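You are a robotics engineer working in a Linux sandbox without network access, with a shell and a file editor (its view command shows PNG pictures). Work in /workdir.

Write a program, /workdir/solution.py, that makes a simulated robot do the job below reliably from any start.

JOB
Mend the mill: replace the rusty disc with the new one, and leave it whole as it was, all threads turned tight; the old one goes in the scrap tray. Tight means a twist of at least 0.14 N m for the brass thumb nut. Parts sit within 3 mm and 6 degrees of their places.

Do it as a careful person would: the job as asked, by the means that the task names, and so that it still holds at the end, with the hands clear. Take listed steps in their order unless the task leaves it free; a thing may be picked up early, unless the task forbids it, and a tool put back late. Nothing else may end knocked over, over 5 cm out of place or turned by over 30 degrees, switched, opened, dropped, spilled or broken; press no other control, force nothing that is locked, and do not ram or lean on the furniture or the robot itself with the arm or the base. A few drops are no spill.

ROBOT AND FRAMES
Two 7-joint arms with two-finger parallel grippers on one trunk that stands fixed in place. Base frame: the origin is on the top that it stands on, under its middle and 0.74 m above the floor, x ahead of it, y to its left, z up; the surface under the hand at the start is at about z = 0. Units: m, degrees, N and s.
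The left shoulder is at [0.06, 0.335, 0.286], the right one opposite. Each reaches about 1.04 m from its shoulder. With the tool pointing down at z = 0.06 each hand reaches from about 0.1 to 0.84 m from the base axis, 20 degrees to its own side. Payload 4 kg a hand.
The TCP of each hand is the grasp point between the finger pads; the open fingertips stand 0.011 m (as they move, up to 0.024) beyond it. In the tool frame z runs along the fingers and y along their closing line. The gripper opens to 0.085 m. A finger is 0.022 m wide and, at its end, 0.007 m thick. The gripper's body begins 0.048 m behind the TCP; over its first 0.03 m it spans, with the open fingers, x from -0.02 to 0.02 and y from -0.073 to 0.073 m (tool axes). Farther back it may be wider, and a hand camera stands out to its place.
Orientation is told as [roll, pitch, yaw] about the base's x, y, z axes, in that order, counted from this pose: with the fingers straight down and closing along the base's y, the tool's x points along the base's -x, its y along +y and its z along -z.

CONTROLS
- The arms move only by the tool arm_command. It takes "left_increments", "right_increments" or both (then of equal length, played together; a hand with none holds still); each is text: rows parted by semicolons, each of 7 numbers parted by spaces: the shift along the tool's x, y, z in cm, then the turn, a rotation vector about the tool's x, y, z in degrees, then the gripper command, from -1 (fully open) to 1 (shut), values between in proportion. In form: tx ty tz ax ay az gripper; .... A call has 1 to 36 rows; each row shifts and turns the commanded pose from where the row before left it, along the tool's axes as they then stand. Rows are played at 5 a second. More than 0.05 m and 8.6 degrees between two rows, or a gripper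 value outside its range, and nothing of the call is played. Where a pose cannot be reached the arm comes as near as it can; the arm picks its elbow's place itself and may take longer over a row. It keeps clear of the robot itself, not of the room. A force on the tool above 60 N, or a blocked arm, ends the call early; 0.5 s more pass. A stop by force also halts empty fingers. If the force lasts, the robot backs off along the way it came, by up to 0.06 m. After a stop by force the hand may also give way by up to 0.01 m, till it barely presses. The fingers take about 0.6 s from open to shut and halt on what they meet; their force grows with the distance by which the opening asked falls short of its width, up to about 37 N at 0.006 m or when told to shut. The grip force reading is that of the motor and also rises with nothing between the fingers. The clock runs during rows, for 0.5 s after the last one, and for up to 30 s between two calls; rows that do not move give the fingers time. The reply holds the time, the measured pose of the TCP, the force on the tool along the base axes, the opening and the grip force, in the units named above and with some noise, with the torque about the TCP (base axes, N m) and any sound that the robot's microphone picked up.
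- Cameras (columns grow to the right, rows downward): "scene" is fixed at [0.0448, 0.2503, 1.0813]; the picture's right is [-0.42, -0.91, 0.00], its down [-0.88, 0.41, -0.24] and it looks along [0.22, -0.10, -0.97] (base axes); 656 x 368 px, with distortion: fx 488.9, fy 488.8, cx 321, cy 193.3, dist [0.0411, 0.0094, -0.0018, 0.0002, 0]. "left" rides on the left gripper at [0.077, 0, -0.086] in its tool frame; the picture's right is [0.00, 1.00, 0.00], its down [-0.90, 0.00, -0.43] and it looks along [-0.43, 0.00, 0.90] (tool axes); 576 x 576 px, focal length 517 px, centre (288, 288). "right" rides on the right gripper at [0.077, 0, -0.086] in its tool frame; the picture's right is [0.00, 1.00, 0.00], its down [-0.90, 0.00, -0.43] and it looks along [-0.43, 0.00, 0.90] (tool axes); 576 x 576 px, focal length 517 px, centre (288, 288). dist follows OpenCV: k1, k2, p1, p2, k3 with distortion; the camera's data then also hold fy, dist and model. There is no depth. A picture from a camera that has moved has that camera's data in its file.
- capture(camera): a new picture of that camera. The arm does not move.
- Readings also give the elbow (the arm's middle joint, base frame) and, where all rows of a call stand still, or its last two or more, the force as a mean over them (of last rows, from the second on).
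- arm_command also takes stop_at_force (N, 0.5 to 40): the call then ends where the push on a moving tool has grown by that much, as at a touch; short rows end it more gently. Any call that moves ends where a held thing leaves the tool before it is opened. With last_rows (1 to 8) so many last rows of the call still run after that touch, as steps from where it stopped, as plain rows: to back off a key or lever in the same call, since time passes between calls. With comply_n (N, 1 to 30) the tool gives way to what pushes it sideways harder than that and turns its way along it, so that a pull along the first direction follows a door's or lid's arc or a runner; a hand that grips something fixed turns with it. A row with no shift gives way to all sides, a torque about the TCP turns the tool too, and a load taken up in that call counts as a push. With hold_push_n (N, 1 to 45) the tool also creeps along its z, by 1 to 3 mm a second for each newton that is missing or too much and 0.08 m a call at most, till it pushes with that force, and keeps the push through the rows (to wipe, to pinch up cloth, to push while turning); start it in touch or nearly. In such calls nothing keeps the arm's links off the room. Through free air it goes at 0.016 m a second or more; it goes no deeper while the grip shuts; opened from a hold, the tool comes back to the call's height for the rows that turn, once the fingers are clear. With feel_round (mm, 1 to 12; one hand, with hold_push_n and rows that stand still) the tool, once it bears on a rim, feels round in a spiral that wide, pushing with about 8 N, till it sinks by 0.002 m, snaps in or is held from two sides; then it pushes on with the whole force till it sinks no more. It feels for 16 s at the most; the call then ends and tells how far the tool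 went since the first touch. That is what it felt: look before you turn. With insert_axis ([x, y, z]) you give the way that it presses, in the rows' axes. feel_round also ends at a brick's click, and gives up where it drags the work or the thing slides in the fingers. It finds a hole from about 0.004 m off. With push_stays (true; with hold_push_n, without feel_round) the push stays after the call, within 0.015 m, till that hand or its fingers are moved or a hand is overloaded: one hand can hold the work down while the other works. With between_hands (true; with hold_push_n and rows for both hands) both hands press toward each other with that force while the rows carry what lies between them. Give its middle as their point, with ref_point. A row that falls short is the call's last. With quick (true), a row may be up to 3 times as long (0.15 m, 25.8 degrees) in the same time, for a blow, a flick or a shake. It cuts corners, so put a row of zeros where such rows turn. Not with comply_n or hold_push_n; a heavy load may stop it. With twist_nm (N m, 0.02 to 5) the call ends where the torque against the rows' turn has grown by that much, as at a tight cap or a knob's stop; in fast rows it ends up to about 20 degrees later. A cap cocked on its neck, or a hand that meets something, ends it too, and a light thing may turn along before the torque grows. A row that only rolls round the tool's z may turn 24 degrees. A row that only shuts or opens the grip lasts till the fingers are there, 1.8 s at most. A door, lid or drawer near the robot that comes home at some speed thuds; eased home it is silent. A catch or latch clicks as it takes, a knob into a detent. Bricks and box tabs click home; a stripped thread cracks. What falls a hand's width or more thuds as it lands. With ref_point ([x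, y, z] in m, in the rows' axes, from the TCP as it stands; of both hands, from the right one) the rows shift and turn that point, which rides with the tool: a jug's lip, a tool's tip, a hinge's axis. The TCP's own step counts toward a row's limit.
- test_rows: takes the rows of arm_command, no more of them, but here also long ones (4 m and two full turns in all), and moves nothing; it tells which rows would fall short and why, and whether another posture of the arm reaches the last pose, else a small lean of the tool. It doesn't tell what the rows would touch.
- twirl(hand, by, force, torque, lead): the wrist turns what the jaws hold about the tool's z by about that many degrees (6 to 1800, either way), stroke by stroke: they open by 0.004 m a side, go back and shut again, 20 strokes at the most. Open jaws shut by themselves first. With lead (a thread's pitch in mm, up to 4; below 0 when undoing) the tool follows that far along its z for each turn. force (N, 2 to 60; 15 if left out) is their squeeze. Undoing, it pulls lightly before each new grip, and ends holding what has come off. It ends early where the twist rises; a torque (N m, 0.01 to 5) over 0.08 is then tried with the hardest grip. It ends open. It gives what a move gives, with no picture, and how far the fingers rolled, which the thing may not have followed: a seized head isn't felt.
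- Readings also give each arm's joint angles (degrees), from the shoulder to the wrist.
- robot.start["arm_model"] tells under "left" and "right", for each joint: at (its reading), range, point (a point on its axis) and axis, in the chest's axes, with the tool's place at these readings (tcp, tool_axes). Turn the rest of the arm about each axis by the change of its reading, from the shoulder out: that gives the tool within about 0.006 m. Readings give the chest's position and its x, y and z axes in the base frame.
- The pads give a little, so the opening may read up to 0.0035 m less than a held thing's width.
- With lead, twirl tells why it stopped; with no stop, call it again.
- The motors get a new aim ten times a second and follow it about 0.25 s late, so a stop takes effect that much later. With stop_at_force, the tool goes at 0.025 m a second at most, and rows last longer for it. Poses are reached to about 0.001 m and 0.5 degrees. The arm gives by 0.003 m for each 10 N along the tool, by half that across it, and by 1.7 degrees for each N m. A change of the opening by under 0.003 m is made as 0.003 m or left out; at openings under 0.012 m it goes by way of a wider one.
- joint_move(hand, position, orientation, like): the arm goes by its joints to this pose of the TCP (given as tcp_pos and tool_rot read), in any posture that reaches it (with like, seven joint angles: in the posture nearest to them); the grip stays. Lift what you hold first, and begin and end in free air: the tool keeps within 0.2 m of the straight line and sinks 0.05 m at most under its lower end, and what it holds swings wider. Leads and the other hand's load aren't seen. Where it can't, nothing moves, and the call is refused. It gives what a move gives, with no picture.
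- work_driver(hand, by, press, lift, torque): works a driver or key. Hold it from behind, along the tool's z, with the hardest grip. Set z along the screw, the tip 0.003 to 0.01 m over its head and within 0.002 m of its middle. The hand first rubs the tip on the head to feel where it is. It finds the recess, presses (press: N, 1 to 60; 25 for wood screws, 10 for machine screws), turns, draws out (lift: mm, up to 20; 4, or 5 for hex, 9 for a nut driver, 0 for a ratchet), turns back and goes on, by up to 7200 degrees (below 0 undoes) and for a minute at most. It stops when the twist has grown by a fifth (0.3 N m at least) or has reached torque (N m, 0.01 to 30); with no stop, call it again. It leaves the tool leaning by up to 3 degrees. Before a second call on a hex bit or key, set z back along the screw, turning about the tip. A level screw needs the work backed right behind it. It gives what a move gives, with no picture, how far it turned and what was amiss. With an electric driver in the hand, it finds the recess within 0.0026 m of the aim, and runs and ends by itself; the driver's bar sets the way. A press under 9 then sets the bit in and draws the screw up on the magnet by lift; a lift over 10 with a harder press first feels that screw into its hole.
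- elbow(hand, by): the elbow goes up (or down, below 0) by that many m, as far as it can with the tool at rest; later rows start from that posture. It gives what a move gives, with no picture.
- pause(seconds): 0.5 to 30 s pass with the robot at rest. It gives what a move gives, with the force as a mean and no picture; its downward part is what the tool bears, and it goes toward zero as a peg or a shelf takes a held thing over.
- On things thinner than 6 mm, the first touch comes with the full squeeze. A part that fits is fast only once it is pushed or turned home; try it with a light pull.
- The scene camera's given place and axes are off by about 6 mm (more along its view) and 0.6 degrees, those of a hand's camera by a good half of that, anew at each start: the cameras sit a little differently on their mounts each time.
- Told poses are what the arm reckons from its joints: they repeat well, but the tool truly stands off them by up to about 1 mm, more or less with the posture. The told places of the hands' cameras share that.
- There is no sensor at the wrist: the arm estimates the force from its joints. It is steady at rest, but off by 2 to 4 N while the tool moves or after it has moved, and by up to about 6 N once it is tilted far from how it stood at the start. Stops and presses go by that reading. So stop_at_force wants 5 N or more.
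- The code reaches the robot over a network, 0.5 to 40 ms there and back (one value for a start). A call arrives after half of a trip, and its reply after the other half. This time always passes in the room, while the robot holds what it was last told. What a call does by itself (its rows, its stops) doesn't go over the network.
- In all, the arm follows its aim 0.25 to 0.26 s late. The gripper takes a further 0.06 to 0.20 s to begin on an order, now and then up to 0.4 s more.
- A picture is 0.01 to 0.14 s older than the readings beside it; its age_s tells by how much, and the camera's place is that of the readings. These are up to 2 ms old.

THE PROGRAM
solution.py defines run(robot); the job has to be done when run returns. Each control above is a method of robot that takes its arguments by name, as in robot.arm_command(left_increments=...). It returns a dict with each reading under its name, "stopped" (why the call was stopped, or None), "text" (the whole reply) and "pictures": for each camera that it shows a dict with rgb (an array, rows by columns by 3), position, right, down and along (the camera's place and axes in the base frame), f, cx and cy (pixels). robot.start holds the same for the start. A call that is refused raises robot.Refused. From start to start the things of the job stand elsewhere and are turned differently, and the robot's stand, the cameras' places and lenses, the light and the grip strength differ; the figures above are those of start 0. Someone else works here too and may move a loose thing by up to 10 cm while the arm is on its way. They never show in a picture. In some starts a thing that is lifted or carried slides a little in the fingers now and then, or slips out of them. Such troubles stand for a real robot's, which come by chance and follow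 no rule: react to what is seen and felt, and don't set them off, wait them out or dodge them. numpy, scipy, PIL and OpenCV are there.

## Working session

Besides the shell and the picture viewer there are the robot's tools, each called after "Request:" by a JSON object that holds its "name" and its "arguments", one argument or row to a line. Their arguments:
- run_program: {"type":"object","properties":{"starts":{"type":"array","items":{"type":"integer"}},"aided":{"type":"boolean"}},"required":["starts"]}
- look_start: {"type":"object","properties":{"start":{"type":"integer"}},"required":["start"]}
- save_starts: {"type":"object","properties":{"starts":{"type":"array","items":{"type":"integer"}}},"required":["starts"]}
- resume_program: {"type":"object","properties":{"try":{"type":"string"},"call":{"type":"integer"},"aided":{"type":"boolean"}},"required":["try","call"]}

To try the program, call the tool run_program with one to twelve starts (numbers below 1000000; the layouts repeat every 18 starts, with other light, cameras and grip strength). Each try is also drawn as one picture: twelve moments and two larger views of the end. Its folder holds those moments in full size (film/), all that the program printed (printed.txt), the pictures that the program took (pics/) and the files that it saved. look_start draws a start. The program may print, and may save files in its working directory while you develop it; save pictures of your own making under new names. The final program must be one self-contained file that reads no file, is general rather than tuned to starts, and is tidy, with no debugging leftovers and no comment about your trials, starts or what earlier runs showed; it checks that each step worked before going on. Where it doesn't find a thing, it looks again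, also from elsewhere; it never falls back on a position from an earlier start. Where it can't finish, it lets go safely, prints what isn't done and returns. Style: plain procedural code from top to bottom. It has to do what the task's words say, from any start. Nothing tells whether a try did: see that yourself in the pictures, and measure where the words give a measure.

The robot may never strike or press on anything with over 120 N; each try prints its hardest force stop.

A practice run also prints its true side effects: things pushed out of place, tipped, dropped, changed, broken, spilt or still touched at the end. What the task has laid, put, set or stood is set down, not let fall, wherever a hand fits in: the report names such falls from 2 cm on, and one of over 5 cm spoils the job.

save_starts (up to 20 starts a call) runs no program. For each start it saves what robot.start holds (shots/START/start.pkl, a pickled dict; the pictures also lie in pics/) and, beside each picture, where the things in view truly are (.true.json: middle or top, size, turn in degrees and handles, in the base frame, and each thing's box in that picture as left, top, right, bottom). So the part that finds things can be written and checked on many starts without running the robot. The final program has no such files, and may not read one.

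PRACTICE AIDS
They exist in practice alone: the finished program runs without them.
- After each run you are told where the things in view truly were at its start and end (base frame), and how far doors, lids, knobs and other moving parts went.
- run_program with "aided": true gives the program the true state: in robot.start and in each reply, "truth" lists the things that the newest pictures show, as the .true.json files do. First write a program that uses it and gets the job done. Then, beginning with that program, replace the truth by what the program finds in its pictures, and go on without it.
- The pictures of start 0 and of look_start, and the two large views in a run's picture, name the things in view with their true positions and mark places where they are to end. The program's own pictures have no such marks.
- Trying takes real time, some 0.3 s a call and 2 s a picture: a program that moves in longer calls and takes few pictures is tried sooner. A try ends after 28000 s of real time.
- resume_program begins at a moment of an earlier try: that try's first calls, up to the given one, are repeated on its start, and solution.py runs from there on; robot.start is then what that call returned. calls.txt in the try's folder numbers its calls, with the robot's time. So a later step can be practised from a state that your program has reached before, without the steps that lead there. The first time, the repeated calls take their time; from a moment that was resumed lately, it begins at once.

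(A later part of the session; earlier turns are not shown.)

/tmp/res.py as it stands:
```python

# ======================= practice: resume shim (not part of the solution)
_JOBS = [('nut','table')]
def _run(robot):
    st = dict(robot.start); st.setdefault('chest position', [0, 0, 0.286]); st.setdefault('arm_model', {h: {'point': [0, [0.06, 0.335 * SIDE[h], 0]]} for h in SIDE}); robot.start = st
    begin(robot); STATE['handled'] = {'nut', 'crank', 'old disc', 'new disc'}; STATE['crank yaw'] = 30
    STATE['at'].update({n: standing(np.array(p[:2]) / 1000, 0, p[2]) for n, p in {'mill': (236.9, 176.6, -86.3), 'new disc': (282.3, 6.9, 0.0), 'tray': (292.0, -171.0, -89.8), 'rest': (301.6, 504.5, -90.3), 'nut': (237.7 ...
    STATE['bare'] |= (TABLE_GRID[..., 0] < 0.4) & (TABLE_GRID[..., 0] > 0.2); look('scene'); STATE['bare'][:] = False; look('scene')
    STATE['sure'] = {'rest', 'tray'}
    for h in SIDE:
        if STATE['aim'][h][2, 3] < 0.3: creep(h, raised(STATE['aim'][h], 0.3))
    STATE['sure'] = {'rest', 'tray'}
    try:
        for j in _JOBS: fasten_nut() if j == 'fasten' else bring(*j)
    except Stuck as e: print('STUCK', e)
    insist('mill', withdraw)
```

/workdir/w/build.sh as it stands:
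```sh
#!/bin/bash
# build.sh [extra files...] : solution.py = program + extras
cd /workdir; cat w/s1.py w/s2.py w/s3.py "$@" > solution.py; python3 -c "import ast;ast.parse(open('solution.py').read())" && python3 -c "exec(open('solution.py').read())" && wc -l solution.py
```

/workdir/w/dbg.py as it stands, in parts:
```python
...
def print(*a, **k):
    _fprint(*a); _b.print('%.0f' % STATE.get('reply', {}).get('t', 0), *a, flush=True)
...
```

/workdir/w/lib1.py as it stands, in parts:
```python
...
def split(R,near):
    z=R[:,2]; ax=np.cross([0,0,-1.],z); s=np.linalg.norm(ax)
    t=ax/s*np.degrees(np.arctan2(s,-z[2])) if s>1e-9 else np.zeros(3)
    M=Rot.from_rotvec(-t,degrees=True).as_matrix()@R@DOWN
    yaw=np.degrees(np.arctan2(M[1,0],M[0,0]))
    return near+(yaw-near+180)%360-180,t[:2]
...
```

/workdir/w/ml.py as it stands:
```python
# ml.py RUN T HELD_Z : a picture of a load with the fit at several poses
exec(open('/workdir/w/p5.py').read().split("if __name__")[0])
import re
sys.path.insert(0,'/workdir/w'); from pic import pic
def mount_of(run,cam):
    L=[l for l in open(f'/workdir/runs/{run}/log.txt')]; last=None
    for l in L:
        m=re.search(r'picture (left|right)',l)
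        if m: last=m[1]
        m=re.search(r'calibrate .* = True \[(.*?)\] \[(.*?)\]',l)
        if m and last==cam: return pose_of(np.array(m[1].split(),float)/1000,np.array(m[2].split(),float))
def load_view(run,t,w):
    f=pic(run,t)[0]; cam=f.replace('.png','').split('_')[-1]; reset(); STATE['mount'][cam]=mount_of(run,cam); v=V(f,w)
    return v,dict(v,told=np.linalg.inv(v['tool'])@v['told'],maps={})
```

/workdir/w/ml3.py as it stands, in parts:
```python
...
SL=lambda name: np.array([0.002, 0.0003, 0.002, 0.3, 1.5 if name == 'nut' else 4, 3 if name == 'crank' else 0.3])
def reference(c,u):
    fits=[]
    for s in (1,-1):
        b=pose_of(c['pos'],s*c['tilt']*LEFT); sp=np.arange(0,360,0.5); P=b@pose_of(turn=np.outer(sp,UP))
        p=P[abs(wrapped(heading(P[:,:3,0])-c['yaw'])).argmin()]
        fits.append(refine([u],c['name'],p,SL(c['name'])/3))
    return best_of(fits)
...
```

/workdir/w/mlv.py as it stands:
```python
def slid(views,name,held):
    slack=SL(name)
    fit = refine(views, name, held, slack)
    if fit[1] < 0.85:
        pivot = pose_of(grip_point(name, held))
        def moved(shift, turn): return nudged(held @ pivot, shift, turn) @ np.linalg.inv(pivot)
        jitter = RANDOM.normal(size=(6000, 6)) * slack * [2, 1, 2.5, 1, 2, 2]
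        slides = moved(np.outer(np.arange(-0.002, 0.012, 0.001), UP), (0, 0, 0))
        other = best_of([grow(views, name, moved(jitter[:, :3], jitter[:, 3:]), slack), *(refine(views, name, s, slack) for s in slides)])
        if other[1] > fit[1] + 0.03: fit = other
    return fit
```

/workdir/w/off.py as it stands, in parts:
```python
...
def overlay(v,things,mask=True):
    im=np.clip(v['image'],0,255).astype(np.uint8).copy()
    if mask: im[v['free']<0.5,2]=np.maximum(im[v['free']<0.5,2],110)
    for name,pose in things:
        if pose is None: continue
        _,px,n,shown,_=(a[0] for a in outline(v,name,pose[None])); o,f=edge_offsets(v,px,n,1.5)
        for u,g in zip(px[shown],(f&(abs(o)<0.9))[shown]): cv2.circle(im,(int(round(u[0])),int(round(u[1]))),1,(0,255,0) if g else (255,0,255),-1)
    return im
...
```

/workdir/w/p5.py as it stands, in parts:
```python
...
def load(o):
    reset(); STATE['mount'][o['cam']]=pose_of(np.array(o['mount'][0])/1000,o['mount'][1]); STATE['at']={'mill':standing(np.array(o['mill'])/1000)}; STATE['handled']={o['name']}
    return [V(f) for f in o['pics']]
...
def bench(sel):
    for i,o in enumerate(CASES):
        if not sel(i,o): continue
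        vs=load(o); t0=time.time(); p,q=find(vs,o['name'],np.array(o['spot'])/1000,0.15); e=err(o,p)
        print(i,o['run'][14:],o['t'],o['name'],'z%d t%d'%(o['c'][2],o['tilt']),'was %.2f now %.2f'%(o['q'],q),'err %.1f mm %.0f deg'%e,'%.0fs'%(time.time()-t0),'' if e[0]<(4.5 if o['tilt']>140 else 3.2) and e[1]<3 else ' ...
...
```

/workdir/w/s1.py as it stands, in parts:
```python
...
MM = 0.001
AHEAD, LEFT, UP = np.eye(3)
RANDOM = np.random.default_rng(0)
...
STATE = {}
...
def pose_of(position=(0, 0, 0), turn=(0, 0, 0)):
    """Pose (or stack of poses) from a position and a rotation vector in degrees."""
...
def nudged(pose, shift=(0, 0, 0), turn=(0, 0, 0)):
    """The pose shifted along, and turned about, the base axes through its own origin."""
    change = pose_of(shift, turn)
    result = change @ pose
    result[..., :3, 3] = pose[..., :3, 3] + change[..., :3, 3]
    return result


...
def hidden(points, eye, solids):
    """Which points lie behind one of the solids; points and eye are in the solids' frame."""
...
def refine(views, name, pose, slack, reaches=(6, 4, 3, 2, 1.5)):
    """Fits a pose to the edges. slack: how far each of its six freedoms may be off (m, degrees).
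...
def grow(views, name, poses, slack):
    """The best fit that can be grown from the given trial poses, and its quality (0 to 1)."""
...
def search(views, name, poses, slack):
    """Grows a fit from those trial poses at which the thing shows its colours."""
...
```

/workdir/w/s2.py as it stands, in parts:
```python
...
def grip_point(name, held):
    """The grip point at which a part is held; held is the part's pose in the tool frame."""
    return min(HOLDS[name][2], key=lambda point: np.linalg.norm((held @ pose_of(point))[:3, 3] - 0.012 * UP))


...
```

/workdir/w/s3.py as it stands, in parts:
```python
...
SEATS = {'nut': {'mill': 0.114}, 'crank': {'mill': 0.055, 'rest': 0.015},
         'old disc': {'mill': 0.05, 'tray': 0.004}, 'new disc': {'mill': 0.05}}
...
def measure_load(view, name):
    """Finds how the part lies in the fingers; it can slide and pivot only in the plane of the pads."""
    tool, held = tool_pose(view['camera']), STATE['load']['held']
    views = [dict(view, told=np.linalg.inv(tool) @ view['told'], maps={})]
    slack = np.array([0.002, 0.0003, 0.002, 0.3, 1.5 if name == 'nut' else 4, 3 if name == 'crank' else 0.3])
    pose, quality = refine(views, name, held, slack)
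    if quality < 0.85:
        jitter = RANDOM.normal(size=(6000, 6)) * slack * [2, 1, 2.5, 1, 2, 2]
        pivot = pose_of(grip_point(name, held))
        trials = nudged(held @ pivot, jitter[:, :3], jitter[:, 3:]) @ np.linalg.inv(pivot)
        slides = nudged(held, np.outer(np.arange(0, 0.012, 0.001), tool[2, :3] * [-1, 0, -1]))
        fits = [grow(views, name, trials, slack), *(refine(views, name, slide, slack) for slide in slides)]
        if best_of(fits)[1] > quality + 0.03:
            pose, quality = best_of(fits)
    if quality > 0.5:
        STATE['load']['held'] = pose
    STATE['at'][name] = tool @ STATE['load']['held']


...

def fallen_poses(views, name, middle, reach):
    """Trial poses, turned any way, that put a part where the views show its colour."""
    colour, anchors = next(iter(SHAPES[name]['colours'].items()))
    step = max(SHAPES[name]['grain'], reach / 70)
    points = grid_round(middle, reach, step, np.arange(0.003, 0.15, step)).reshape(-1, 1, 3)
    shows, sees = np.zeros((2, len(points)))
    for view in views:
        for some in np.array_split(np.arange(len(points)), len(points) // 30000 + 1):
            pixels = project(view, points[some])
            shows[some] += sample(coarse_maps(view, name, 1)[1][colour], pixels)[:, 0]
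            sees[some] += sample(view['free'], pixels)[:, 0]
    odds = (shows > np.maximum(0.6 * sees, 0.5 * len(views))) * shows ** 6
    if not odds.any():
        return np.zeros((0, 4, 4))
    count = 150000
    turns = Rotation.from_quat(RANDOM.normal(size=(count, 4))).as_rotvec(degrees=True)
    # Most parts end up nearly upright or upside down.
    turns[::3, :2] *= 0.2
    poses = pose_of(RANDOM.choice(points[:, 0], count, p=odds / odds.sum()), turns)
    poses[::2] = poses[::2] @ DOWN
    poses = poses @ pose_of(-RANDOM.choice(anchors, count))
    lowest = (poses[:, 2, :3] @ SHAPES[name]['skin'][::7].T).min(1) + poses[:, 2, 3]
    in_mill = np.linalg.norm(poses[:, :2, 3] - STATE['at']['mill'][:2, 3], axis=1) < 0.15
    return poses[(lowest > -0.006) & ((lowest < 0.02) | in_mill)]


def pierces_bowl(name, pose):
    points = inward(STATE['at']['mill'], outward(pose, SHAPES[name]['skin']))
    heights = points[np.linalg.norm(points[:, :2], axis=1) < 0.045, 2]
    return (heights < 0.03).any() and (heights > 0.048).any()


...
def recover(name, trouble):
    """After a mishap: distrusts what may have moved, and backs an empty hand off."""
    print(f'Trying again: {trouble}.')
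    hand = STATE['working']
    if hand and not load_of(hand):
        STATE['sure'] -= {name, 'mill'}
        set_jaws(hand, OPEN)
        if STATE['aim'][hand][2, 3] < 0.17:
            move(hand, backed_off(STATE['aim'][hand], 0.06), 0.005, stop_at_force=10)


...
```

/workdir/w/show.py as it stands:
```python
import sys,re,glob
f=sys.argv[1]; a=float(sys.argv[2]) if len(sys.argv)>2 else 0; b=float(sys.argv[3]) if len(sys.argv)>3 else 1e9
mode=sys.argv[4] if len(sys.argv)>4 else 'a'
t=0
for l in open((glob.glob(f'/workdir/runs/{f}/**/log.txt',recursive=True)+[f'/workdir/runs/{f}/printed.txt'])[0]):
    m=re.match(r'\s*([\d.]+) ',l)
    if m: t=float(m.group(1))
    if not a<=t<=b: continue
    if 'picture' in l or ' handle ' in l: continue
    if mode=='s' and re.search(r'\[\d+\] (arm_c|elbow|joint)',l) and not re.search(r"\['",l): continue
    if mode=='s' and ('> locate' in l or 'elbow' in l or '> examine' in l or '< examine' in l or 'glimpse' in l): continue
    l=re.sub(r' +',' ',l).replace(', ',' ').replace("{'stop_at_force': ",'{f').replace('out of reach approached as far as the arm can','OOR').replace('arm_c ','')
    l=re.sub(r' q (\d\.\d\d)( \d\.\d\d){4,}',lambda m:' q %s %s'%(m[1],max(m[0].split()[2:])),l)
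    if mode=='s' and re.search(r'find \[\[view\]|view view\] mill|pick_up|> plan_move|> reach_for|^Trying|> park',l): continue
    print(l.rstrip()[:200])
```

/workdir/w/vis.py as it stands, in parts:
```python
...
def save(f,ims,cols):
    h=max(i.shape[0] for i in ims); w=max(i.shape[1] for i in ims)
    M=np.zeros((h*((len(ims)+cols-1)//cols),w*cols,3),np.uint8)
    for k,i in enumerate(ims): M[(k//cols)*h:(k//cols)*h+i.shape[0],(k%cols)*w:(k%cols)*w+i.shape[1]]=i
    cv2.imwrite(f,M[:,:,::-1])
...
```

```bash
cd /workdir && python3 w/show.py 050_start2026 440 470 | cut -c1-220; cat > /tmp/a.py <<'EOF'
import sys; sys.argv=['x']
exec(open('/workdir/w/ml3.py').read().split("name,N=sys.argv")[0])
ims=[]
for t in (460.2,):
    v,u=load_view('050_start2026',t,0.0256)
    c=dict(name='crank',pos=np.array([39.7,-0.7,42.0])*MM,yaw=-115.9,tilt=119.6); ref,q=reference(c,u); print(fmt(ref),q)
    for dz in range(-12,5,1):
        p,q=refine([u],'crank',nudged(ref,dz*MM*UP),SL('crank')); print(dz,fmt(p),'%.2f'%q)
        if dz in (-8,0): ims.append(overlay(u,[('crank',p)]))
vis.save('/tmp/m.png',ims,2)
EOF
python3 /tmp/a.py
```

```text
 446.3 [162] joint l 1 [313.7 387.0 145.2] [2.2 4.3 -152.9] F [-0.1 -0.6 -1.0] Tz -0.01 w 0.0851 q [-16 6 -2 136 -1 32 -11] e [101 348 703]
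 447.4 [163] l 1 [313.7 387.0 145.1] [2.2 4.3 -152.9] F [-0.1 -0.6 -1.0] Tz -0.02 w 0.0424 q [-16 6 -2 136 -1 32 -11] e [101 348 704]
 448.8 [164] l 4 {f10} [313.8 386.9 131.9] [2.2 4.3 -152.9] F [0.2 0.6 -1.2] Tz 0.06 w 0.0424 q [-16 8 -2 138 -1 28 -11] e [117 352 701]
 448.8 - track [view crank 0.25] = True (359.4 406.2 22.3 y140.8 t64.7) q 0.72 TRUE c(316 395 34) y141.0 t64 z[-0.055 0.123]
 452.9 [166] l 18 {f10} [320.3 388.2 52.4] [2.1 4.7 -152.9] F [0.2 -0.5 -0.9] Tz 0.03 w 0.0424 q [-15 24 -1 143 -2 6 -11] e [226 382 668]
 453.9 [167] l 2 {f10} [320.5 388.2 52.5] [2.1 4.7 -152.9] F [0.2 -0.5 -1.0] Tz 0.03 w 0.0424 q [-15 24 -1 143 -2 6 -11] e [226 382 669]
 454.8 [168] l 1 [320.8 387.7 52.6] [2.1 4.7 -152.9] F [-1.7 0.7 -0.3] Tz 0.01 w 0.0256 q [-15 24 -1 143 -2 6 -11] e [227 381 668]
 454.8 < pick_up = rest
 454.8 > locate [rest]
 454.8 > set_down [rest]
 459.5 [169] l 21 {f10} [320.6 387.6 150.5] [2.1 4.7 -152.9] F [-0.3 0.1 -2.7] Tz -0.09 w 0.0256 q [-14 5 0 135 -1 33 -11] e [99 346 704]
 460.2 [170] joint l 1 [320.4 387.5 150.3] [2.1 4.7 -152.9] F [-0.2 0.2 -2.9] Tz -0.09 w 0.0256 q [-14 5 0 135 -1 33 -11] e [101 346 704]
 460.2 - measure_load [view crank] = None (359.1 406.4 111.7 y140.1 t65.1) held(39.7 -0.7 42.0 y-115.9 t119.6) q 0.56 0.69 TRUE c(316 395 131) y141.0 t64 z[0.042 0.22]
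 463.9 [172] l 9 {f10} [320.1 387.8 188.6] [2.1 4.7 -152.9] F [-0.7 -0.2 -2.0] Tz 0.0 w 0.0256 q [-14 0 0 131 -1 43 -12] e [63 336 706]
 465.6 [173] joint l 1 [299.8 391.5 188.0] [-8.5 -15.7 175.2] F [-0.8 -0.3 -2.4] Tz -0.18 w 0.0256 q [-2 12 0 120 11 62 0] e [147 339 697]
 467.0 [174] joint l 1 [313.0 417.9 188.8] [-11.1 -38.6 144.5] F [-1.0 0.7 -2.5] Tz -0.19 w 0.0256 q [10 25 0 115 27 73 13] e [236 304 667]
 468.6 [175] joint l 1 [373.9 428.1 188.4] [-0.2 -60.6 105.2] F [-0.9 0.3 -1.6] Tz -0.14 w 0.0256 q [22 38 0 112 44 80 22] e [305 235 613]
 468.6 - measure_load [view crank] = None (370.4 444.0 132.9 y59.8 t0.3) held(40.4 -0.6 41.4 y-116.2 t119.5) q 0.70 0.70 TRUE c(378 448 182) y60.0 t1 z[0.137 0.226]
 468.6 - track [view rest 0.45] = False (370.4 444.6 0.0 y89.8 t0.0) q 0.00 s0.00 TRUE c(380 448 30) y-90.0 t0 z[0.0 0.06]
(39.8 -0.7 41.9 yaw -115.9 tilt 119.6) 0.6666666666666666
-12 (39.9 -0.7 29.7 yaw -116.1 tilt 119.7) 0.11
-11 (39.7 -0.7 31.3 yaw -116.0 tilt 119.6) 0.14
-10 (39.9 -0.6 32.4 yaw -116.2 tilt 120.3) 0.48
-9 (39.6 -0.7 33.3 yaw -116.1 tilt 120.1) 0.52
-8 (39.5 -0.7 33.5 yaw -116.1 tilt 120.1) 0.50
-7 (39.8 -0.7 33.4 yaw -116.0 tilt 119.8) 0.39
-6 (39.4 -0.7 35.3 yaw -115.6 tilt 119.3) 0.34
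-5 (39.2 -0.7 37.2 yaw -116.3 tilt 119.8) 0.12
-4 (39.9 -0.7 38.1 yaw -116.3 tilt 119.4) 0.14
-3 (40.4 -0.7 39.2 yaw -116.7 tilt 119.9) 0.40
-2 (40.4 -0.6 40.3 yaw -116.0 tilt 119.7) 0.63
-1 (40.0 -0.6 41.5 yaw -115.9 tilt 119.6) 0.68
0 (39.9 -0.7 41.7 yaw -115.9 tilt 119.6) 0.67
1 (39.8 -0.6 41.9 yaw -115.9 tilt 119.6) 0.65
2 (39.5 -0.7 42.7 yaw -115.9 tilt 119.6) 0.64
3 (39.0 -0.6 44.7 yaw -115.6 tilt 119.8) 0.31
4 (39.1 -0.7 45.5 yaw -115.4 tilt 120.0) 0.24
```

View /tmp/m.png

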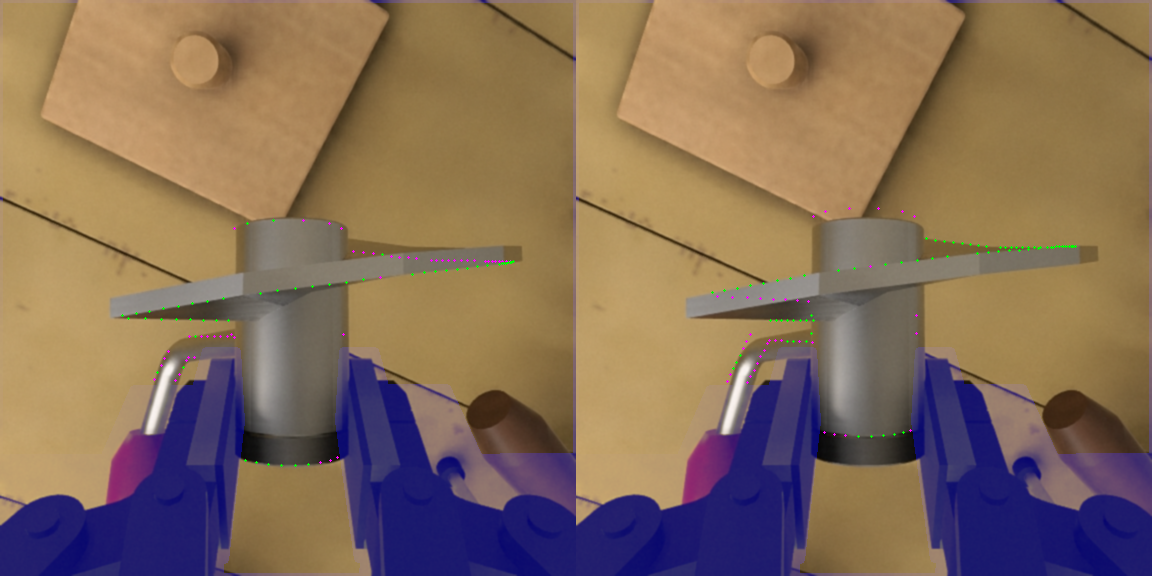

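```bash
cd /workdir && cat > /tmp/g.py <<'EOF'
import re,glob,numpy as np
rows=[]
for f in sorted(glob.glob('/workdir/runs/0[345]*/log.txt')):
    if int(f.split('/')[-2][:3])<36: continue
    prev=None
    for l in open(f):
        if '> pick_up' in l: prev=None
        m=re.search(r'^\s*([0-9.]+)\s+- measure_load \[view (.*?)\] = None \((\S+) (\S+) (\S+) y(\S+) t(\S+)\) held\((\S+) (\S+) (\S+) y(\S+) t(\S+)\) q (.*?) TRUE c\((.*?)\) y(\S+) t(\d+)',l)
        if m:
            qs=[float(x.strip('s')) for x in m[13].split()]; pos=np.array([m[8],m[9],m[10]],float)
            if prev is not None and len(qs)>1:
                d=np.linalg.norm(pos-prev)
                if d>1.5: rows.append((f.split('/')[-2],m[1],m[2],round(d,1),qs[0],qs[1],round(qs[1]-qs[0]-min(0.025*d,0.25),2),m[12],m[5],m[7],m[14],m[16]))
            prev=pos
print(len(rows))
for r in sorted(rows,key=lambda r:r[6])[:32]: print(*r)
EOF
python3 /tmp/g.py
```

```text
50
045_start2012 323.7 crank 1.8 0.84 0.85 -0.04 177.7 128.6 2.4 357 443 172 3
049_start16 620.7 nut 3.0 0.83 0.86 -0.04 42.3 234.1 105.5 503 576 231 111
049_start1 537.4 new disc 3.0 0.37 0.42 -0.03 132.0 129.0 37.3 330 144 163 12
049_start1 542.7 new disc 2.3 0.38 0.42 -0.02 133.1 149.4 22.6 330 148 181 26
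049_start1 544.4 new disc 1.7 0.42 0.45 -0.01 133.1 149.4 22.6 331 148 182 25
049_start1 521.9 new disc 15.5 0.16 0.41 -0.0 168.8 114.3 10.9 327 140 151 0
045_start2006 268.4 nut 2.7 0.7 0.78 0.01 178.9 160.8 0.9 287 175 172 0
048_start2021 508.8 new disc 5.5 0.25 0.41 0.02 178.5 124.3 1.5 232 157 150 0
048_start2023 273.6 nut 1.9 0.74 0.81 0.02 178.5 161.9 1.3 180 60 172 1
049_start10 735.9 nut 3.3 0.47 0.57 0.02 15.9 159.8 103.2 420 269 161 104
037_start1 690.1 crank 2.6 0.5 0.62 0.05 128.3 77.2 2.0 390 444 121 2
045_start2012 249.6 nut 1.6 0.75 0.85 0.06 179.3 164.1 1.0 264 170 174 0
050_start2026 1171.9 crank 2.6 0.77 0.91 0.07 175.5 128.9 4.3 254 137 172 5
040_start2 860.8 old disc 1.7 0.74 0.87 0.09 165.1 118.7 0.1 359 -229 144 0
043_start0 350.9 nut 2.0 0.82 0.98 0.11 179.3 165.2 1.2 180 21 175 2
043_start7 363.8 crank 2.2 0.71 0.89 0.12 176.6 128.9 3.2 312 536 172 3
045_start2010 365.1 crank 1.5 0.71 0.88 0.13 179.4 130.7 0.3 364 434 174 0
045_start2006 278.3 nut 2.6 0.54 0.75 0.15 178.5 163.2 0.6 221 -24 173 1
045_start2007 569.3 crank 2.0 0.68 0.88 0.15 177.7 128.2 2.5 320 150 172 2
038_start2 246.8 nut 5.3 0.58 0.88 0.17 178.6 164.2 1.5 305 162 174 0
045_start2005 442.5 old disc 3.0 0.42 0.68 0.19 172.9 133.6 0.3 311 -128 157 0
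049_start1 570.8 new disc 9.4 0.16 0.59 0.2 170.8 95.2 37.5 591 -122 115 39
048_start2022 640.7 nut 1.7 0.59 0.85 0.22 177.9 166.1 3.1 236 175 176 2
043_start4 1362.9 nut 3.7 0.25 0.61 0.27 41.7 128.5 99.8 660 -191 129 100
036_start808 322.1 crank 1.8 0.44 0.77 0.28 178.3 129.2 2.0 359 440 173 2
037_start5 779.3 old disc 2.2 0.26 0.59 0.28 90.0 139.6 29.9 460 -232 160 30
048_start2004 440.3 old disc 2.0 0.49 0.87 0.33 164.7 170.4 0.5 310 -180 195 0
037_start1 640.9 crank 4.1 0.25 0.69 0.34 129.5 109.2 4.3 357 442 152 4
039_start1 826.0 old disc 3.2 0.22 0.69 0.39 88.1 158.7 30.7 629 -160 179 29
045_start2004 483.7 old disc 2.2 0.38 0.84 0.41 166.2 168.3 0.8 310 -179 194 1
036_start404 516.2 old disc 2.8 0.27 0.77 0.43 173.8 129.1 1.0 361 -228 154 1
048_start2016 276.4 nut 1.5 0.41 0.88 0.43 177.4 163.4 2.5 180 60 172 1
```

```bash
cd /workdir && python3 - <<'EOF'
s=open('w/s3.py').read()
a=s.index("    pose, quality = refine(views, name, held, slack)\n    if quality < 0.85:"); b=s.index("    if quality > 0.5:\n        STATE['load']['held'] = pose")
s=s[:a]+"""    fits = [refine(views, name, held, slack)]
    if fits[0][1] < 0.85:
        jitter = RANDOM.normal(size=(6000, 6)) * slack * [2, 1, 2.5, 1, 2, 2]
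        pivot = pose_of(grip_point(name, held))
        trials = nudged(held @ pivot, jitter[:, :3], jitter[:, 3:]) @ np.linalg.inv(pivot)
        slides = nudged(held, np.outer(np.arange(1, 12) * MM, tool[2, :3] * [-1, 0, -1]))
        fits += [grow(views, name, trials, slack), *(refine(views, name, slide, slack) for slide in slides)]
    # The farther a fit lies from where the part was, the better it has to be.
    pose, quality = max(fits, key=lambda fit: fit[1] - min(25 * np.linalg.norm((fit[0] - held)[:3, 3]), 0.25))
"""+s[b:]
old="    odds = (shows > np.maximum(0.6 * sees, 0.5 * len(views))) * shows ** 6\n"
new="    # Places that only some of the views agree on stay in the draw, as a part may be half hidden.\n    odds = (shows > 0.5) * shows ** 7 / np.maximum(sees, 1)\n"
assert old in s; s=s.replace(old,new)
old="        STATE['sure'] -= {name, 'mill'}\n"; new="        STATE['sure'] -= {name, 'mill', *SEATS.get(name, ())}\n"
assert old in s; s=s.replace(old,new)
open('w/s3.py','w').write(s)
EOF
python3 w/p5.py 109 110
```

```text
109 050_start2027 465.8 crank z33 t42 was 0.18 now 0.62 err 1.8 mm 0 deg 17s 
110 050_start2027 490.9 crank z33 t42 was 0.10 now 0.62 err 1.9 mm 0 deg 15s 
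```

```bash
cd /workdir && cat > /tmp/bench.py <<'EOF'
import sys
k=int(sys.argv[1]); sys.argv=['x']
exec(open('/workdir/w/p5.py').read().split("if __name__")[0])
cv2.setNumThreads(1)
bench(lambda i,o:i%2==k)
print('END')
EOF
export OMP_NUM_THREADS=1 OPENBLAS_NUM_THREADS=1
python3 /tmp/bench.py 0 > /tmp/b0.txt 2>&1 &
python3 /tmp/bench.py 1 > /tmp/b1.txt 2>&1 &
wait; cat /tmp/b0.txt /tmp/b1.txt | wc -l; cat /tmp/b0.txt /tmp/b1.txt | sort -n | grep -E "BAD|Error"
```

```text
Still running in the background as job /tmp/bash_jobs.1000/b36335c8759c (pid 13978).
```

```bash
cat /tmp/b0.txt /tmp/b1.txt | wc -l; cat /tmp/b0.txt /tmp/b1.txt | sort -n | grep -E "BAD|Error|END"
```

```text
79
30 034_start17 498.3 crank z107 t95 was 0.47 now 0.36 err 1.5 mm 4 deg 46s BAD
42 037_start0 796.4 new disc z23 t133 was 0.48 now 0.26 err 230.9 mm 123 deg 26s BAD
50 037_start2 397.2 crank z19 t138 was 0.43 now 0.44 err 3.3 mm 2 deg 28s BAD
51 037_start2 992.7 crank z33 t42 was 0.63 now 0.64 err 3.5 mm 0 deg 31s BAD
59 037_start6 382.6 crank z19 t127 was 0.56 now 0.50 err 228.7 mm 124 deg 3s BAD
60 037_start6 426.4 crank z19 t127 was 0.46 now 0.62 err 229.0 mm 126 deg 4s BAD
74 043_start4 590.9 crank z19 t134 was 0.52 now 0.52 err 3.4 mm 2 deg 35s BAD
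```

```bash
cd /workdir; cat /tmp/b0.txt /tmp/b1.txt | sort -n | grep -E "BAD|Error|END"; echo; cat /tmp/b0.txt /tmp/b1.txt | sort -n | python3 -c "
import sys,re
for l in sys.stdin:
    m=re.search(r'was (\S+) now (\S+)',l)
    if m and float(m[2])<float(m[1])-0.08 and 'BAD' not in l: print(l,end='')"; python3 - <<'EOF'
import pickle
C=pickle.load(open('/workdir/w/cases.pkl','rb'))
for i in (42,59,60): print({k:v for k,v in C[i].items() if k!='key'})
EOF
```

```text
END
END
30 034_start17 498.3 crank z107 t95 was 0.47 now 0.36 err 1.5 mm 4 deg 46s BAD
42 037_start0 796.4 new disc z23 t133 was 0.48 now 0.26 err 230.9 mm 123 deg 26s BAD
50 037_start2 397.2 crank z19 t138 was 0.43 now 0.44 err 3.3 mm 2 deg 28s BAD
51 037_start2 992.7 crank z33 t42 was 0.63 now 0.64 err 3.5 mm 0 deg 31s BAD
59 037_start6 382.6 crank z19 t127 was 0.56 now 0.50 err 228.7 mm 124 deg 3s BAD
60 037_start6 426.4 crank z19 t127 was 0.46 now 0.62 err 229.0 mm 126 deg 4s BAD
74 043_start4 590.9 crank z19 t134 was 0.52 now 0.52 err 3.4 mm 2 deg 35s BAD
78 043_start4 983.1 nut z10 t176 was 0.72 now 0.72 err 2.0 mm 3 deg 24s BAD
87 043_start7 678.2 nut z14 t159 was 0.46 now 0.48 err 0.8 mm 3 deg 20s BAD
95 049_start10 340.3 nut z66 t164 was 0.68 now 0.70 err 1.7 mm 3 deg 31s BAD

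{'run': '/workdir/runs/037_start0', 't': 796.4, 'name': 'new disc', 'spot': [317.0, 146.0, 137.0], 'pics': ['/workdir/runs/037_start0/pics/347_left.png', '/workdir/runs/037_start0/pics/349_left.png', '/workdir/runs/037_start0/pics/351_left.png'], 'cam': 'left', 'mount': ([2.06, 1.6, -3.22], [-0.18, -0.36, 0.22]), 'mill': (262.5, 231.8), 'c': [375.0, 37.0, 23.0], 'yaw': 67.0, 'tilt': 133, 'q': 0.482}
{'run': '/workdir/runs/037_start6', 't': 382.6, 'name': 'crank', 'spot': [339.0, 432.0, 130.0], 'pics': ['/workdir/runs/037_start6/pics/107_left.png', '/workdir/runs/037_start6/pics/117_left.png', '/workdir/runs/037_start6/pics/128_left.png'], 'cam': 'left', 'mount': ([1.61, -1.79, -5.74], [0.34, 0.12, 0.16]), 'mill': (237.0, 174.8), 'c': [358.0, 341.0, 19.0], 'yaw': -158.0, 'tilt': 127, 'q': 0.555}
{'run': '/workdir/runs/037_start6', 't': 426.4, 'name': 'crank', 'spot': [365.0, 381.0, 44.0], 'pics': ['/workdir/runs/037_start6/pics/134_left.png', '/workdir/runs/037_start6/pics/137_left.png', '/workdir/runs/037_start6/pics/142_left.png'], 'cam': 'left', 'mount': ([1.61, -1.79, -5.74], [0.34, 0.12, 0.16]), 'mill': (237.0, 174.8), 'c': [358.0, 341.0, 19.0], 'yaw': -158.0, 'tilt': 127, 'q': 0.457}
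```

```bash
cd /workdir && cat > /tmp/bench2.py <<'EOF'
import sys,inspect
k=int(sys.argv[1]); sys.argv=['x']
exec(open('/workdir/w/p5.py').read().split("if __name__")[0])
cv2.setNumThreads(1)
if k==0:
    s=open('/workdir/w/s3.py.bak13').read(); exec(s[s.index('def fallen_poses'):s.index('def pierces_bowl')])
for r in range(3): bench(lambda i,o:i in (30,42) or (o['name']=='new disc' and r==0))
EOF
export OMP_NUM_THREADS=1 OPENBLAS_NUM_THREADS=1
python3 /tmp/bench2.py 0 > /tmp/b0.txt 2>&1 &
python3 /tmp/bench2.py 1 > /tmp/b1.txt 2>&1 &
wait; cat /tmp/b0.txt; echo; cat /tmp/b1.txt
```

```text
30 034_start17 498.3 crank z107 t95 was 0.47 now 0.48 err 1.4 mm 0 deg 46s 
42 037_start0 796.4 new disc z23 t133 was 0.48 now 0.29 err 233.6 mm 119 deg 27s BAD
43 037_start0 1088.4 new disc z23 t133 was 0.73 now 0.75 err 1.8 mm 0 deg 16s 
117 050_start2031 518.3 new disc z102 t39 was 0.80 now 0.82 err 0.3 mm 0 deg 30s 
30 034_start17 498.3 crank z107 t95 was 0.47 now 0.48 err 1.3 mm 0 deg 46s 
42 037_start0 796.4 new disc z23 t133 was 0.48 now 0.33 err 228.4 mm 128 deg 25s BAD
30 034_start17 498.3 crank z107 t95 was 0.47 now 0.37 err 1.4 mm 3 deg 46s BAD
42 037_start0 796.4 new disc z23 t133 was 0.48 now 0.32 err 228.6 mm 129 deg 26s BAD

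30 034_start17 498.3 crank z107 t95 was 0.47 now 0.48 err 1.3 mm 1 deg 46s 
42 037_start0 796.4 new disc z23 t133 was 0.48 now 0.29 err 231.1 mm 122 deg 26s BAD
43 037_start0 1088.4 new disc z23 t133 was 0.73 now 0.73 err 1.5 mm 0 deg 16s 
117 050_start2031 518.3 new disc z102 t39 was 0.80 now 0.80 err 0.4 mm 0 deg 29s 
30 034_start17 498.3 crank z107 t95 was 0.47 now 0.42 err 1.9 mm 1 deg 46s 
42 037_start0 796.4 new disc z23 t133 was 0.48 now 0.28 err 230.4 mm 133 deg 26s BAD
30 034_start17 498.3 crank z107 t95 was 0.47 now 0.35 err 1.7 mm 2 deg 46s 
42 037_start0 796.4 new disc z23 t133 was 0.48 now 0.29 err 231.7 mm 124 deg 26s BAD
```

```bash
cd /workdir && cat w/br.py; cat w/res.py; python3 w/show.py 050_start2027 424 432 a | cut -c1-200
```

```text
# br.py RUN T "jobs" : build a resume program for the moment T of RUN; prints the call number
import sys,re,subprocess
run,t,jobs=sys.argv[1],float(sys.argv[2]),sys.argv[3]
at={}; call=None
for l in open(f'/workdir/runs/{run}/log.txt'):
    m=re.match(r'\s*([\d.]+) ',l)
    if m and float(m[1])>t+4: break
    m=re.search(r'find \[.*\] (mill|tray|rest|new disc|old disc|crank|nut) \[.*= \[\((\S+) (\S+) \S+ y(\S+) .*\) ([\d.]+)\]',l)
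    if m and float(m[5])>0.55 and (m[1]!='mill' or 'mill' not in at): at[m[1]]=(float(m[2]),float(m[3]),float(m[4]))
    m=re.search(r'(?:track|measure_load) \[view (mill|tray|rest|new disc|old disc|crank|nut)[ \d.]*\] = (?:True|None) \((\S+) (\S+) \S+ y(\S+) ',l)
    if m: at[m[1]]=(float(m[2]),float(m[3]),float(m[4]))
    m=re.match(r'\s+now (.*) TRUE c\((\S+) (\S+) ',l)
    if m: at[m[1]]=(float(m[2]),float(m[3]),0)
for l in open(f'/workdir/runs/{run}/calls.txt'):
    p=l.split()
    if p[0].isdigit() and float(p[1])<=t+0.05 and p[3]!='capture': call=p[0]
open('/tmp/res.py','w').write(open('/workdir/w/res.py').read().replace('JOBS_HERE',jobs).replace('AT_HERE',repr(at)))
subprocess.run(['/workdir/w/build.sh','w/dbg.py','/tmp/res.py']); print(call,at)

# ======================= practice: resume shim (not part of the solution)
_JOBS = JOBS_HERE
def _run(robot):
    st = dict(robot.start); st.setdefault('chest position', [0, 0, 0.286]); st.setdefault('arm_model', {h: {'point': [0, [0.06, 0.335 * SIDE[h], 0]]} for h in SIDE}); robot.start = st
    begin(robot); STATE['handled'] = {'nut', 'crank', 'old disc', 'new disc'}; STATE['crank yaw'] = 30
    STATE['at'].update({n: standing(np.array(p[:2]) / 1000, 0, p[2]) for n, p in AT_HERE.items()})
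    STATE['bare'] |= (TABLE_GRID[..., 0] < 0.4) & (TABLE_GRID[..., 0] > 0.2); look('scene'); STATE['bare'][:] = False; look('scene')
    STATE['sure'] = {'rest', 'tray'}
    for h in SIDE:
        if STATE['aim'][h][2, 3] < 0.3: creep(h, raised(STATE['aim'][h], 0.3))
    STATE['sure'] = {'rest', 'tray'}
    try:
        for j in _JOBS: fasten_nut() if j == 'fasten' else bring(*j)
    except Stuck as e: print('STUCK', e)
    insist('mill', withdraw)
 424.8 [176] l 1 [345.8 446.7 193.5] [-1.4 -1.8 -130.4] F [0.7 -2.2 -0.9] Tz 0.03 w 0.0292 q [-20 10 1 118 0 53 -27] e [129 361 700] ['heard: thud']
 425.9 [177] l 1 [345.8 446.7 193.5] [-1.4 -1.8 -130.4] F [0.8 -2.4 -1.0] Tz 0.02 w 0.0152 q [-20 10 1 118 0 53 -27] e [129 361 700]
 425.9 > recover [crank the crank slipped out of the fingers]
Trying again: the crank slipped out of the fingers.
 427.1 [178] l 1 [345.8 446.7 193.5] [-1.4 -1.8 -130.4] F [0.8 -2.2 -0.9] Tz 0.03 w 0.0423 q [-20 10 1 118 0 53 -27] e [129 361 700]
 now crank TRUE c(343 409 33) y-113.0 t42 z[-0.05 0.116] mill (274.3 254.0 0.0 y-119.5 t0.0)
 427.1 > locate [mill]
 427.1 > examine [mill (274.3 254.0 0.0 y-119.5 t0.0)]
 427.1 > examine_mill [left [0.274 0.254 0. ]]
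 428.5 [180] l 1 [345.8 446.7 193.4] [-1.4 -1.8 -130.4] F [0.8 -2.4 -0.8] Tz 0.01 w 0.0851 q [-20 10 1 118 0 53 -27] e [129 361 700]
 432.0 [181] l 15 {f10} [345.1 446.5 258.5] [-1.4 -1.8 -130.4] F [0.7 -1.2 -3.4] Tz -0.1 w 0.0851 q [-20 5 2 110 0 66 -27] e [92 348 705]
```

```bash
cd /workdir && python3 w/br.py 050_start2027 427.1 "[('crank','rest')]"
```

```text
1677 solution.py
178 {'mill': (274.3, 254.0, -119.5), 'new disc': (311.0, 38.3, 0.0), 'tray': (319.6, -127.9, -0.5), 'rest': (319.8, 546.2, 90.5), 'nut': (500.6, 540.9, -30.0), 'crank': (343.0, 409.0, 0)}
```

Request:
{"name": "resume_program", "arguments": {
  "try": "050_start2027",
  "call": 178,
  "aided": true
}}

```text
start 2027: the program ran to its end; ended at 868 s after 129 calls; force stops 0; side effects: none; picture: runs/051_start2027/film.png
truly, at the start (base frame, m): food mill bowl middle [0.301, 0.284, 0.059], turned -123.0 degrees; new disc middle [0.301, 0.039, 0.025], turned -87.0 degrees; mill crank middle [0.265, 0.239, 0.098], turned -123.0 degrees; brass thumb nut middle [0.272, 0.249, 0.116], turned -123.0 degrees; rusty disc middle [0.272, 0.249, 0.075], turned -123.0 degrees; scrap tray top [0.31, -0.13, 0.004], turned -90.0 degrees; scrap tray middle [0.31, -0.13, 0.011], turned -90.0 degrees; leaflet middle [0.591, 0.22, 0.133], turned -94.0 degrees; crank rest middle [0.32, 0.545, 0.03], turned -90.0 degrees
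truly, at the end (base frame, m): food mill bowl middle [0.303, 0.291, 0.059], turned -117.0 degrees; new disc middle [0.301, 0.039, 0.025], turned -87.0 degrees; mill crank middle [0.312, 0.558, 0.057], turned 120.0 degrees; rusty disc middle [0.279, 0.254, 0.075], turned -119.0 degrees; scrap tray top [0.31, -0.13, 0.004], turned -90.0 degrees; leaflet middle [0.591, 0.22, 0.133], turned -94.0 degrees; crank rest middle [0.319, 0.546, 0.03], turned -90.0 degrees; scrap tray middle [0.31, -0.13, 0.011], turned -90.0 degrees
533 Trying again: the left hand was held up on its way.
625 Trying again: the crank is not where it was.
721 Trying again: the left hand was held up on its way.
```

```bash
cd /workdir && ls runs/051_start2027; python3 w/show.py 051_start2027 500 870 | grep -vE "joint|> (examine|locate)|< examine" | cut -c1-235 | head -70
```

```text
calls.txt
film
film.png
log.txt
pics
printed.txt
solution.py
 526.6 [25] l 1 [359.5 394.3 158.8] [-8.1 18.6 -90.8] F [0.9 -0.7 -2.2] Tz 0.09 w 0.0423 q [7 18 2 119 21 53 -110] e [194 318 684]
 528.8 [26] l 8 {f10} [358.9 395.2 127.1] [-8.1 18.6 -90.8] F [0.8 -1.4 -0.2] Tz 0.07 w 0.0423 q [8 22 3 122 22 47 -112] e [221 312 673]
 528.8 - track [view crank 0.25] = True (341.4 447.8 6.8 y-112.7 t42.0) q 0.71 TRUE c(343 409 33) y-113.0 t42 z[-0.05 0.116]
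 532.7 [28] l 18 {f10} [351.1 416.1 65.1] [-7.6 18.6 -90.4] F [5.0 -0.1 1.6] Tz 0.11 w 0.0423 q [6 30 6 127 28 33 -117] e [274 311 646] ['stopped in row 17 (left hand): the force on the tool changed b
 532.7 > recover [crank the left hand was held up on its way]
Trying again: the left hand was held up on its way.
 535.9 [29] l 13 {f10} [357.8 395.9 121.3] [-7.4 18.9 -90.1] F [1.9 -3.5 -1.5] Tz 0.0 w 0.0423 q [8 22 3 123 23 45 -114] e [223 311 673]
 537.0 [30] l 1 [357.8 396.0 121.1] [-7.4 18.9 -90.1] F [1.9 -3.4 -1.3] Tz 0.01 w 0.0851 q [8 23 3 123 23 45 -114] e [224 312 672]
 539.4 [31] l 9 {f10} [357.5 395.9 156.5] [-7.4 18.9 -90.1] F [1.3 -1.8 -3.2] Tz -0.2 w 0.0851 q [7 18 3 120 21 52 -111] e [193 317 685]
 554.4 - find [[view view view] mill [0.274 0.254 0. ] 0.15] = [(275.3 254.0 -0.1 y0.0 t0.0) 0.998] TRUE c(301 290 59) y-119.0 t0 z[0.0 0.118]
 572.4 - find [[view view view] rest [0.32 0.546 0. ] 0.15] = [(319.8 546.0 0.0 y90.2 t0.0) 0.792] TRUE c(320 545 30) y-90.0 t0 z[0.0 0.06]
 587.3 - find [[view view view] crank [0.341 0.448 0.007] 0.15] = [(341.3 448.4 8.6 y-114.1 t42.4) 0.548] TRUE c(343 409 33) y-113.0 t42 z[-0.05 0.116] 22.0s
 587.3 > pick_up [crank rest]
 587.3 > plan_move [crank rest]
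 587.3 < plan_move = [left (-7.7 0.0 52.1 y180.0 t142.5) rest False 9.33 (319.8 546.0 15.0 y-134.8 t0.0)] 2.0s
 587.3 > reach_for [left crank (-7.7 0.0 52.1 y180.0 t142.5)]
 622.6 [53] l 1 [374.0 412.7 160.3] [-17.7 1.5 -100.6] F [1.3 -1.8 -1.6] Tz -0.06 w 0.0423 q [-6 24 2 107 7 64 -74] e [236 356 667]
 624.7 [54] l 8 {f10} [373.5 413.1 127.8] [-17.8 1.5 -100.6] F [2.3 -1.5 -0.9] Tz -0.02 w 0.0423 q [-6 28 2 109 7 58 -75] e [256 358 657]
 624.7 - track [view crank 0.25] = False (341.3 448.4 8.6 y-114.1 t42.4) q 0.65 s0.45 TRUE c(343 409 33) y-113.0 t42 z[-0.05 0.116]
 624.7 > recover [crank the crank is not where it was]
Trying again: the crank is not where it was.
 628.5 [56] l 14 {f10} [391.2 407.8 185.2] [-17.7 1.5 -100.6] F [0.6 -2.0 -4.4] Tz -0.06 w 0.0423 q [-5 24 2 102 6 69 -74] e [232 351 669]
 629.7 [57] l 1 [391.1 407.8 185.0] [-17.7 1.5 -100.6] F [0.4 -2.0 -4.6] Tz -0.05 w 0.0851 q [-5 24 2 102 6 69 -74] e [232 351 669]
 644.8 - find [[view view view] mill [0.275 0.254 0. ] 0.15] = [(275.3 254.1 -0.4 y0.0 t0.0) 0.994] TRUE c(301 290 59) y-119.0 t0 z[0.0 0.118]
 662.6 - find [[view view view] rest [0.32 0.546 0. ] 0.15] = [(319.6 546.0 0.0 y-89.9 t0.0) 0.775] TRUE c(320 545 30) y-90.0 t0 z[0.0 0.06]
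 677.4 - find [[view view view] crank [0.341 0.448 0.009] 0.15] = [(341.5 448.0 8.1 y-112.4 t41.8) 0.422] TRUE c(343 409 33) y-113.0 t42 z[-0.05 0.116] 23.4s
 677.4 > pick_up [crank rest]
 677.4 > plan_move [crank rest]
 677.4 < plan_move = [left (-7.7 0.0 52.1 y180.0 t142.5) rest False 8.92 (319.6 546.0 15.0 y-134.9 t0.0)] 2.0s
 677.4 > reach_for [left crank (-7.7 0.0 52.1 y180.0 t142.5)]
 714.6 [79] l 1 [372.8 414.1 159.5] [-16.6 1.0 -99.5] F [1.7 -3.1 -1.3] Tz 0.0 w 0.0423 q [-8 24 1 108 6 62 -74] e [231 360 669]
 716.8 [80] l 8 {f10} [372.6 414.1 128.2] [-16.6 1.0 -99.5] F [2.8 -2.5 0.6] Tz -0.1 w 0.0423 q [-7 27 2 110 6 57 -75] e [252 362 659]
 716.8 - track [view crank 0.25] = True (341.8 447.8 6.9 y-112.6 t42.1) q 0.73 TRUE c(343 409 33) y-113.0 t42 z[-0.05 0.116]
 721.3 [82] l 18 {f10} [356.4 421.1 55.8] [-16.3 1.1 -99.7] F [0.8 -0.8 -1.0] Tz 0.08 w 0.0423 q [-8 34 3 117 7 42 -75] e [297 370 631] ['stopped in row 18 (left hand): the force on the tool changed b
 721.3 > recover [crank the left hand was held up on its way]
Trying again: the left hand was held up on its way.
 724.7 [83] l 14 {f10} [372.7 416.6 113.1] [-16.3 1.2 -99.8] F [1.3 -2.2 -2.8] Tz -0.15 w 0.0423 q [-7 28 3 112 6 54 -74] e [261 361 654]
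 725.8 [84] l 1 [372.6 416.7 112.9] [-16.3 1.2 -99.8] F [1.3 -2.0 -2.7] Tz -0.14 w 0.0851 q [-7 28 3 112 6 54 -74] e [262 361 654]
 728.6 [85] l 11 {f10} [372.3 416.7 158.4] [-16.3 1.2 -99.8] F [1.8 -1.7 -3.6] Tz -0.32 w 0.0851 q [-7 24 3 108 6 62 -73] e [230 357 670]
 744.5 - find [[view view view] mill [0.275 0.254 0. ] 0.15] = [(275.6 254.1 -0.3 y0.0 t0.0) 0.994] TRUE c(301 290 59) y-119.0 t0 z[0.0 0.118]
 762.4 - find [[view view view] rest [0.32 0.546 0. ] 0.15] = [(319.5 546.0 0.0 y-89.9 t0.0) 0.775] TRUE c(320 545 30) y-90.0 t0 z[0.0 0.06]
 777.3 - find [[view view view] crank [0.342 0.448 0.007] 0.15] = [(341.2 448.3 8.8 y-114.0 t42.9) 0.43] TRUE c(343 409 33) y-113.0 t42 z[-0.05 0.116] 23.7s
 777.3 > pick_up [crank rest]
 777.3 > plan_move [crank rest]
 777.3 < plan_move = [left (-8.7 -2.3 51.0 y15.0 t135.0) rest False 11 (319.5 546.0 15.0 y-74.9 t0.0)] 2.0s
 777.3 > reach_for [left crank (-8.7 -2.3 51.0 y15.0 t135.0)]
 805.5 [108] l 1 [359.1 424.8 152.2] [8.1 2.5 92.3] F [1.1 0.9 0.4] Tz 0.02 w 0.0423 q [-19 19 -1 116 0 52 105] e [190 381 683]
 807.2 [109] l 6 {f10} [359.1 425.2 130.8] [8.1 2.5 92.3] F [2.7 -1.5 0.1] Tz 0.1 w 0.0423 q [-19 21 -1 117 0 48 105] e [205 387 677]
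 807.2 - track [view crank 0.25] = True (341.6 448.3 8.6 y-114.0 t43.1) q 0.37 s0.39 TRUE c(343 409 33) y-113.0 t42 z[-0.05 0.116]
 812.2 [111] l 18 {f10} [351.0 422.0 54.5] [8.0 2.6 92.5] F [3.8 1.3 5.2] Tz 0.03 w 0.0423 q [-18 31 0 123 0 33 105] e [265 406 646]
 813.1 [112] l 2 {f10} [351.0 422.0 54.5] [8.0 2.7 92.5] F [4.0 1.5 5.1] Tz 0.01 w 0.0423 q [-18 31 0 123 0 33 105] e [264 405 644]
 814.3 [113] l 1 [351.7 421.7 55.2] [7.8 2.8 92.6] F [5.1 0.6 5.9] Tz 0.04 w 0.026 q [-19 31 -1 123 0 33 105] e [263 406 646]
 816.8 [114] l 10 {f10} [328.8 455.7 55.3] [8.0 2.6 92.3] F [0.7 -3.2 -1.6] Tz -0.07 w 0.026 q [-25 30 0 125 1 32 110] e [250 424 648]
 816.8 < pick_up = rest 3.0s
 816.8 > set_down [rest]
 822.2 [115] l 24 {f10} [328.1 455.3 168.1] [8.0 2.6 92.3] F [0.5 -1.5 -5.9] Tz -0.09 w 0.026 q [-26 15 -1 117 1 54 111] e [160 385 690]
 823.0 - measure_load [view crank] = None (320.4 481.7 121.9 y-114.2 t42.6) held(-28.8 0.2 45.2 y21.1 t135.5) q 0.60 0.67 TRUE c(322 443 146) y-114.0 t43 z[0.062 0.229] 1.6s
 826.2 [118] l 5 {f10} [328.5 455.4 187.8] [8.0 2.6 92.3] F [0.7 -0.1 -3.7] Tz -0.06 w 0.026 q [-26 13 -2 115 1 58 111] e [147 379 694]
 840.7 - measure_load [view crank] = None (319.1 546.5 135.1 y121.0 t1.3) held(-28.3 -0.2 45.1 y20.1 t135.9) q 0.45 0.70 TRUE c(313 558 178) y120.0 t1 z[0.134 0.222] 1.6s
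 840.7 - track [view rest 0.45] = False (319.5 546.0 0.0 y-89.9 t0.0) q 0.00 s0.00 TRUE c(320 545 30) y-90.0 t0 z[0.0 0.06]
 846.1 [122] l 16 {f10} [326.9 538.0 117.2] [0.8 44.3 -44.4] F [1.5 0.7 -0.9] Tz 0.25 w 0.026 q [-6 39 1 111 37 64 -154] e [324 364 612]
 850.5 [123] l 19 {f6} [326.7 538.2 67.0] [0.9 44.3 -44.4] F [3.5 -0.8 -0.9] Tz 0.36 w 0.026 q [-5 45 3 111 38 58 -158] e [360 363 579] ['stopped in row 19 (left hand): the force on the tool changed b
 851.5 [124] l 1 [326.7 538.2 67.0] [0.9 44.3 -44.4] F [3.3 -0.5 -1.2] Tz 0.35 w 0.0423 q [-5 45 3 111 38 58 -158] e [360 363 579]
 855.6 [125] l 18 {f10} [366.0 497.8 124.1] [0.9 44.3 -44.4] F [3.1 -2.3 -4.5] Tz -0.04 w 0.0423 q [0 41 1 103 32 71 -153] e [337 340 602]
 855.6 - track [view rest 0.45] = True (319.8 546.2 0.0 y-89.8 t0.0) q 0.65 s0.65 TRUE c(319 546 30) y-90.0 t0 z[0.0 0.06]
 855.6 - track [view crank] = True (320.4 545.1 14.8 y120.2 t2.8) q 0.83 TRUE c(312 558 57) y120.0 t4 z[0.01 0.105]
 855.6 > withdraw []
 855.6 > park [left (364.0 -333.1 380.1 y0.1 t179.9)]
 858.5 [127] l 10 {f10} [366.0 497.9 167.1] [0.9 44.3 -44.4] F [2.8 -1.8 -1.1] Tz -0.04 w 0.0423 q [-1 36 0 102 31 76 -150] e [308 342 625]
```

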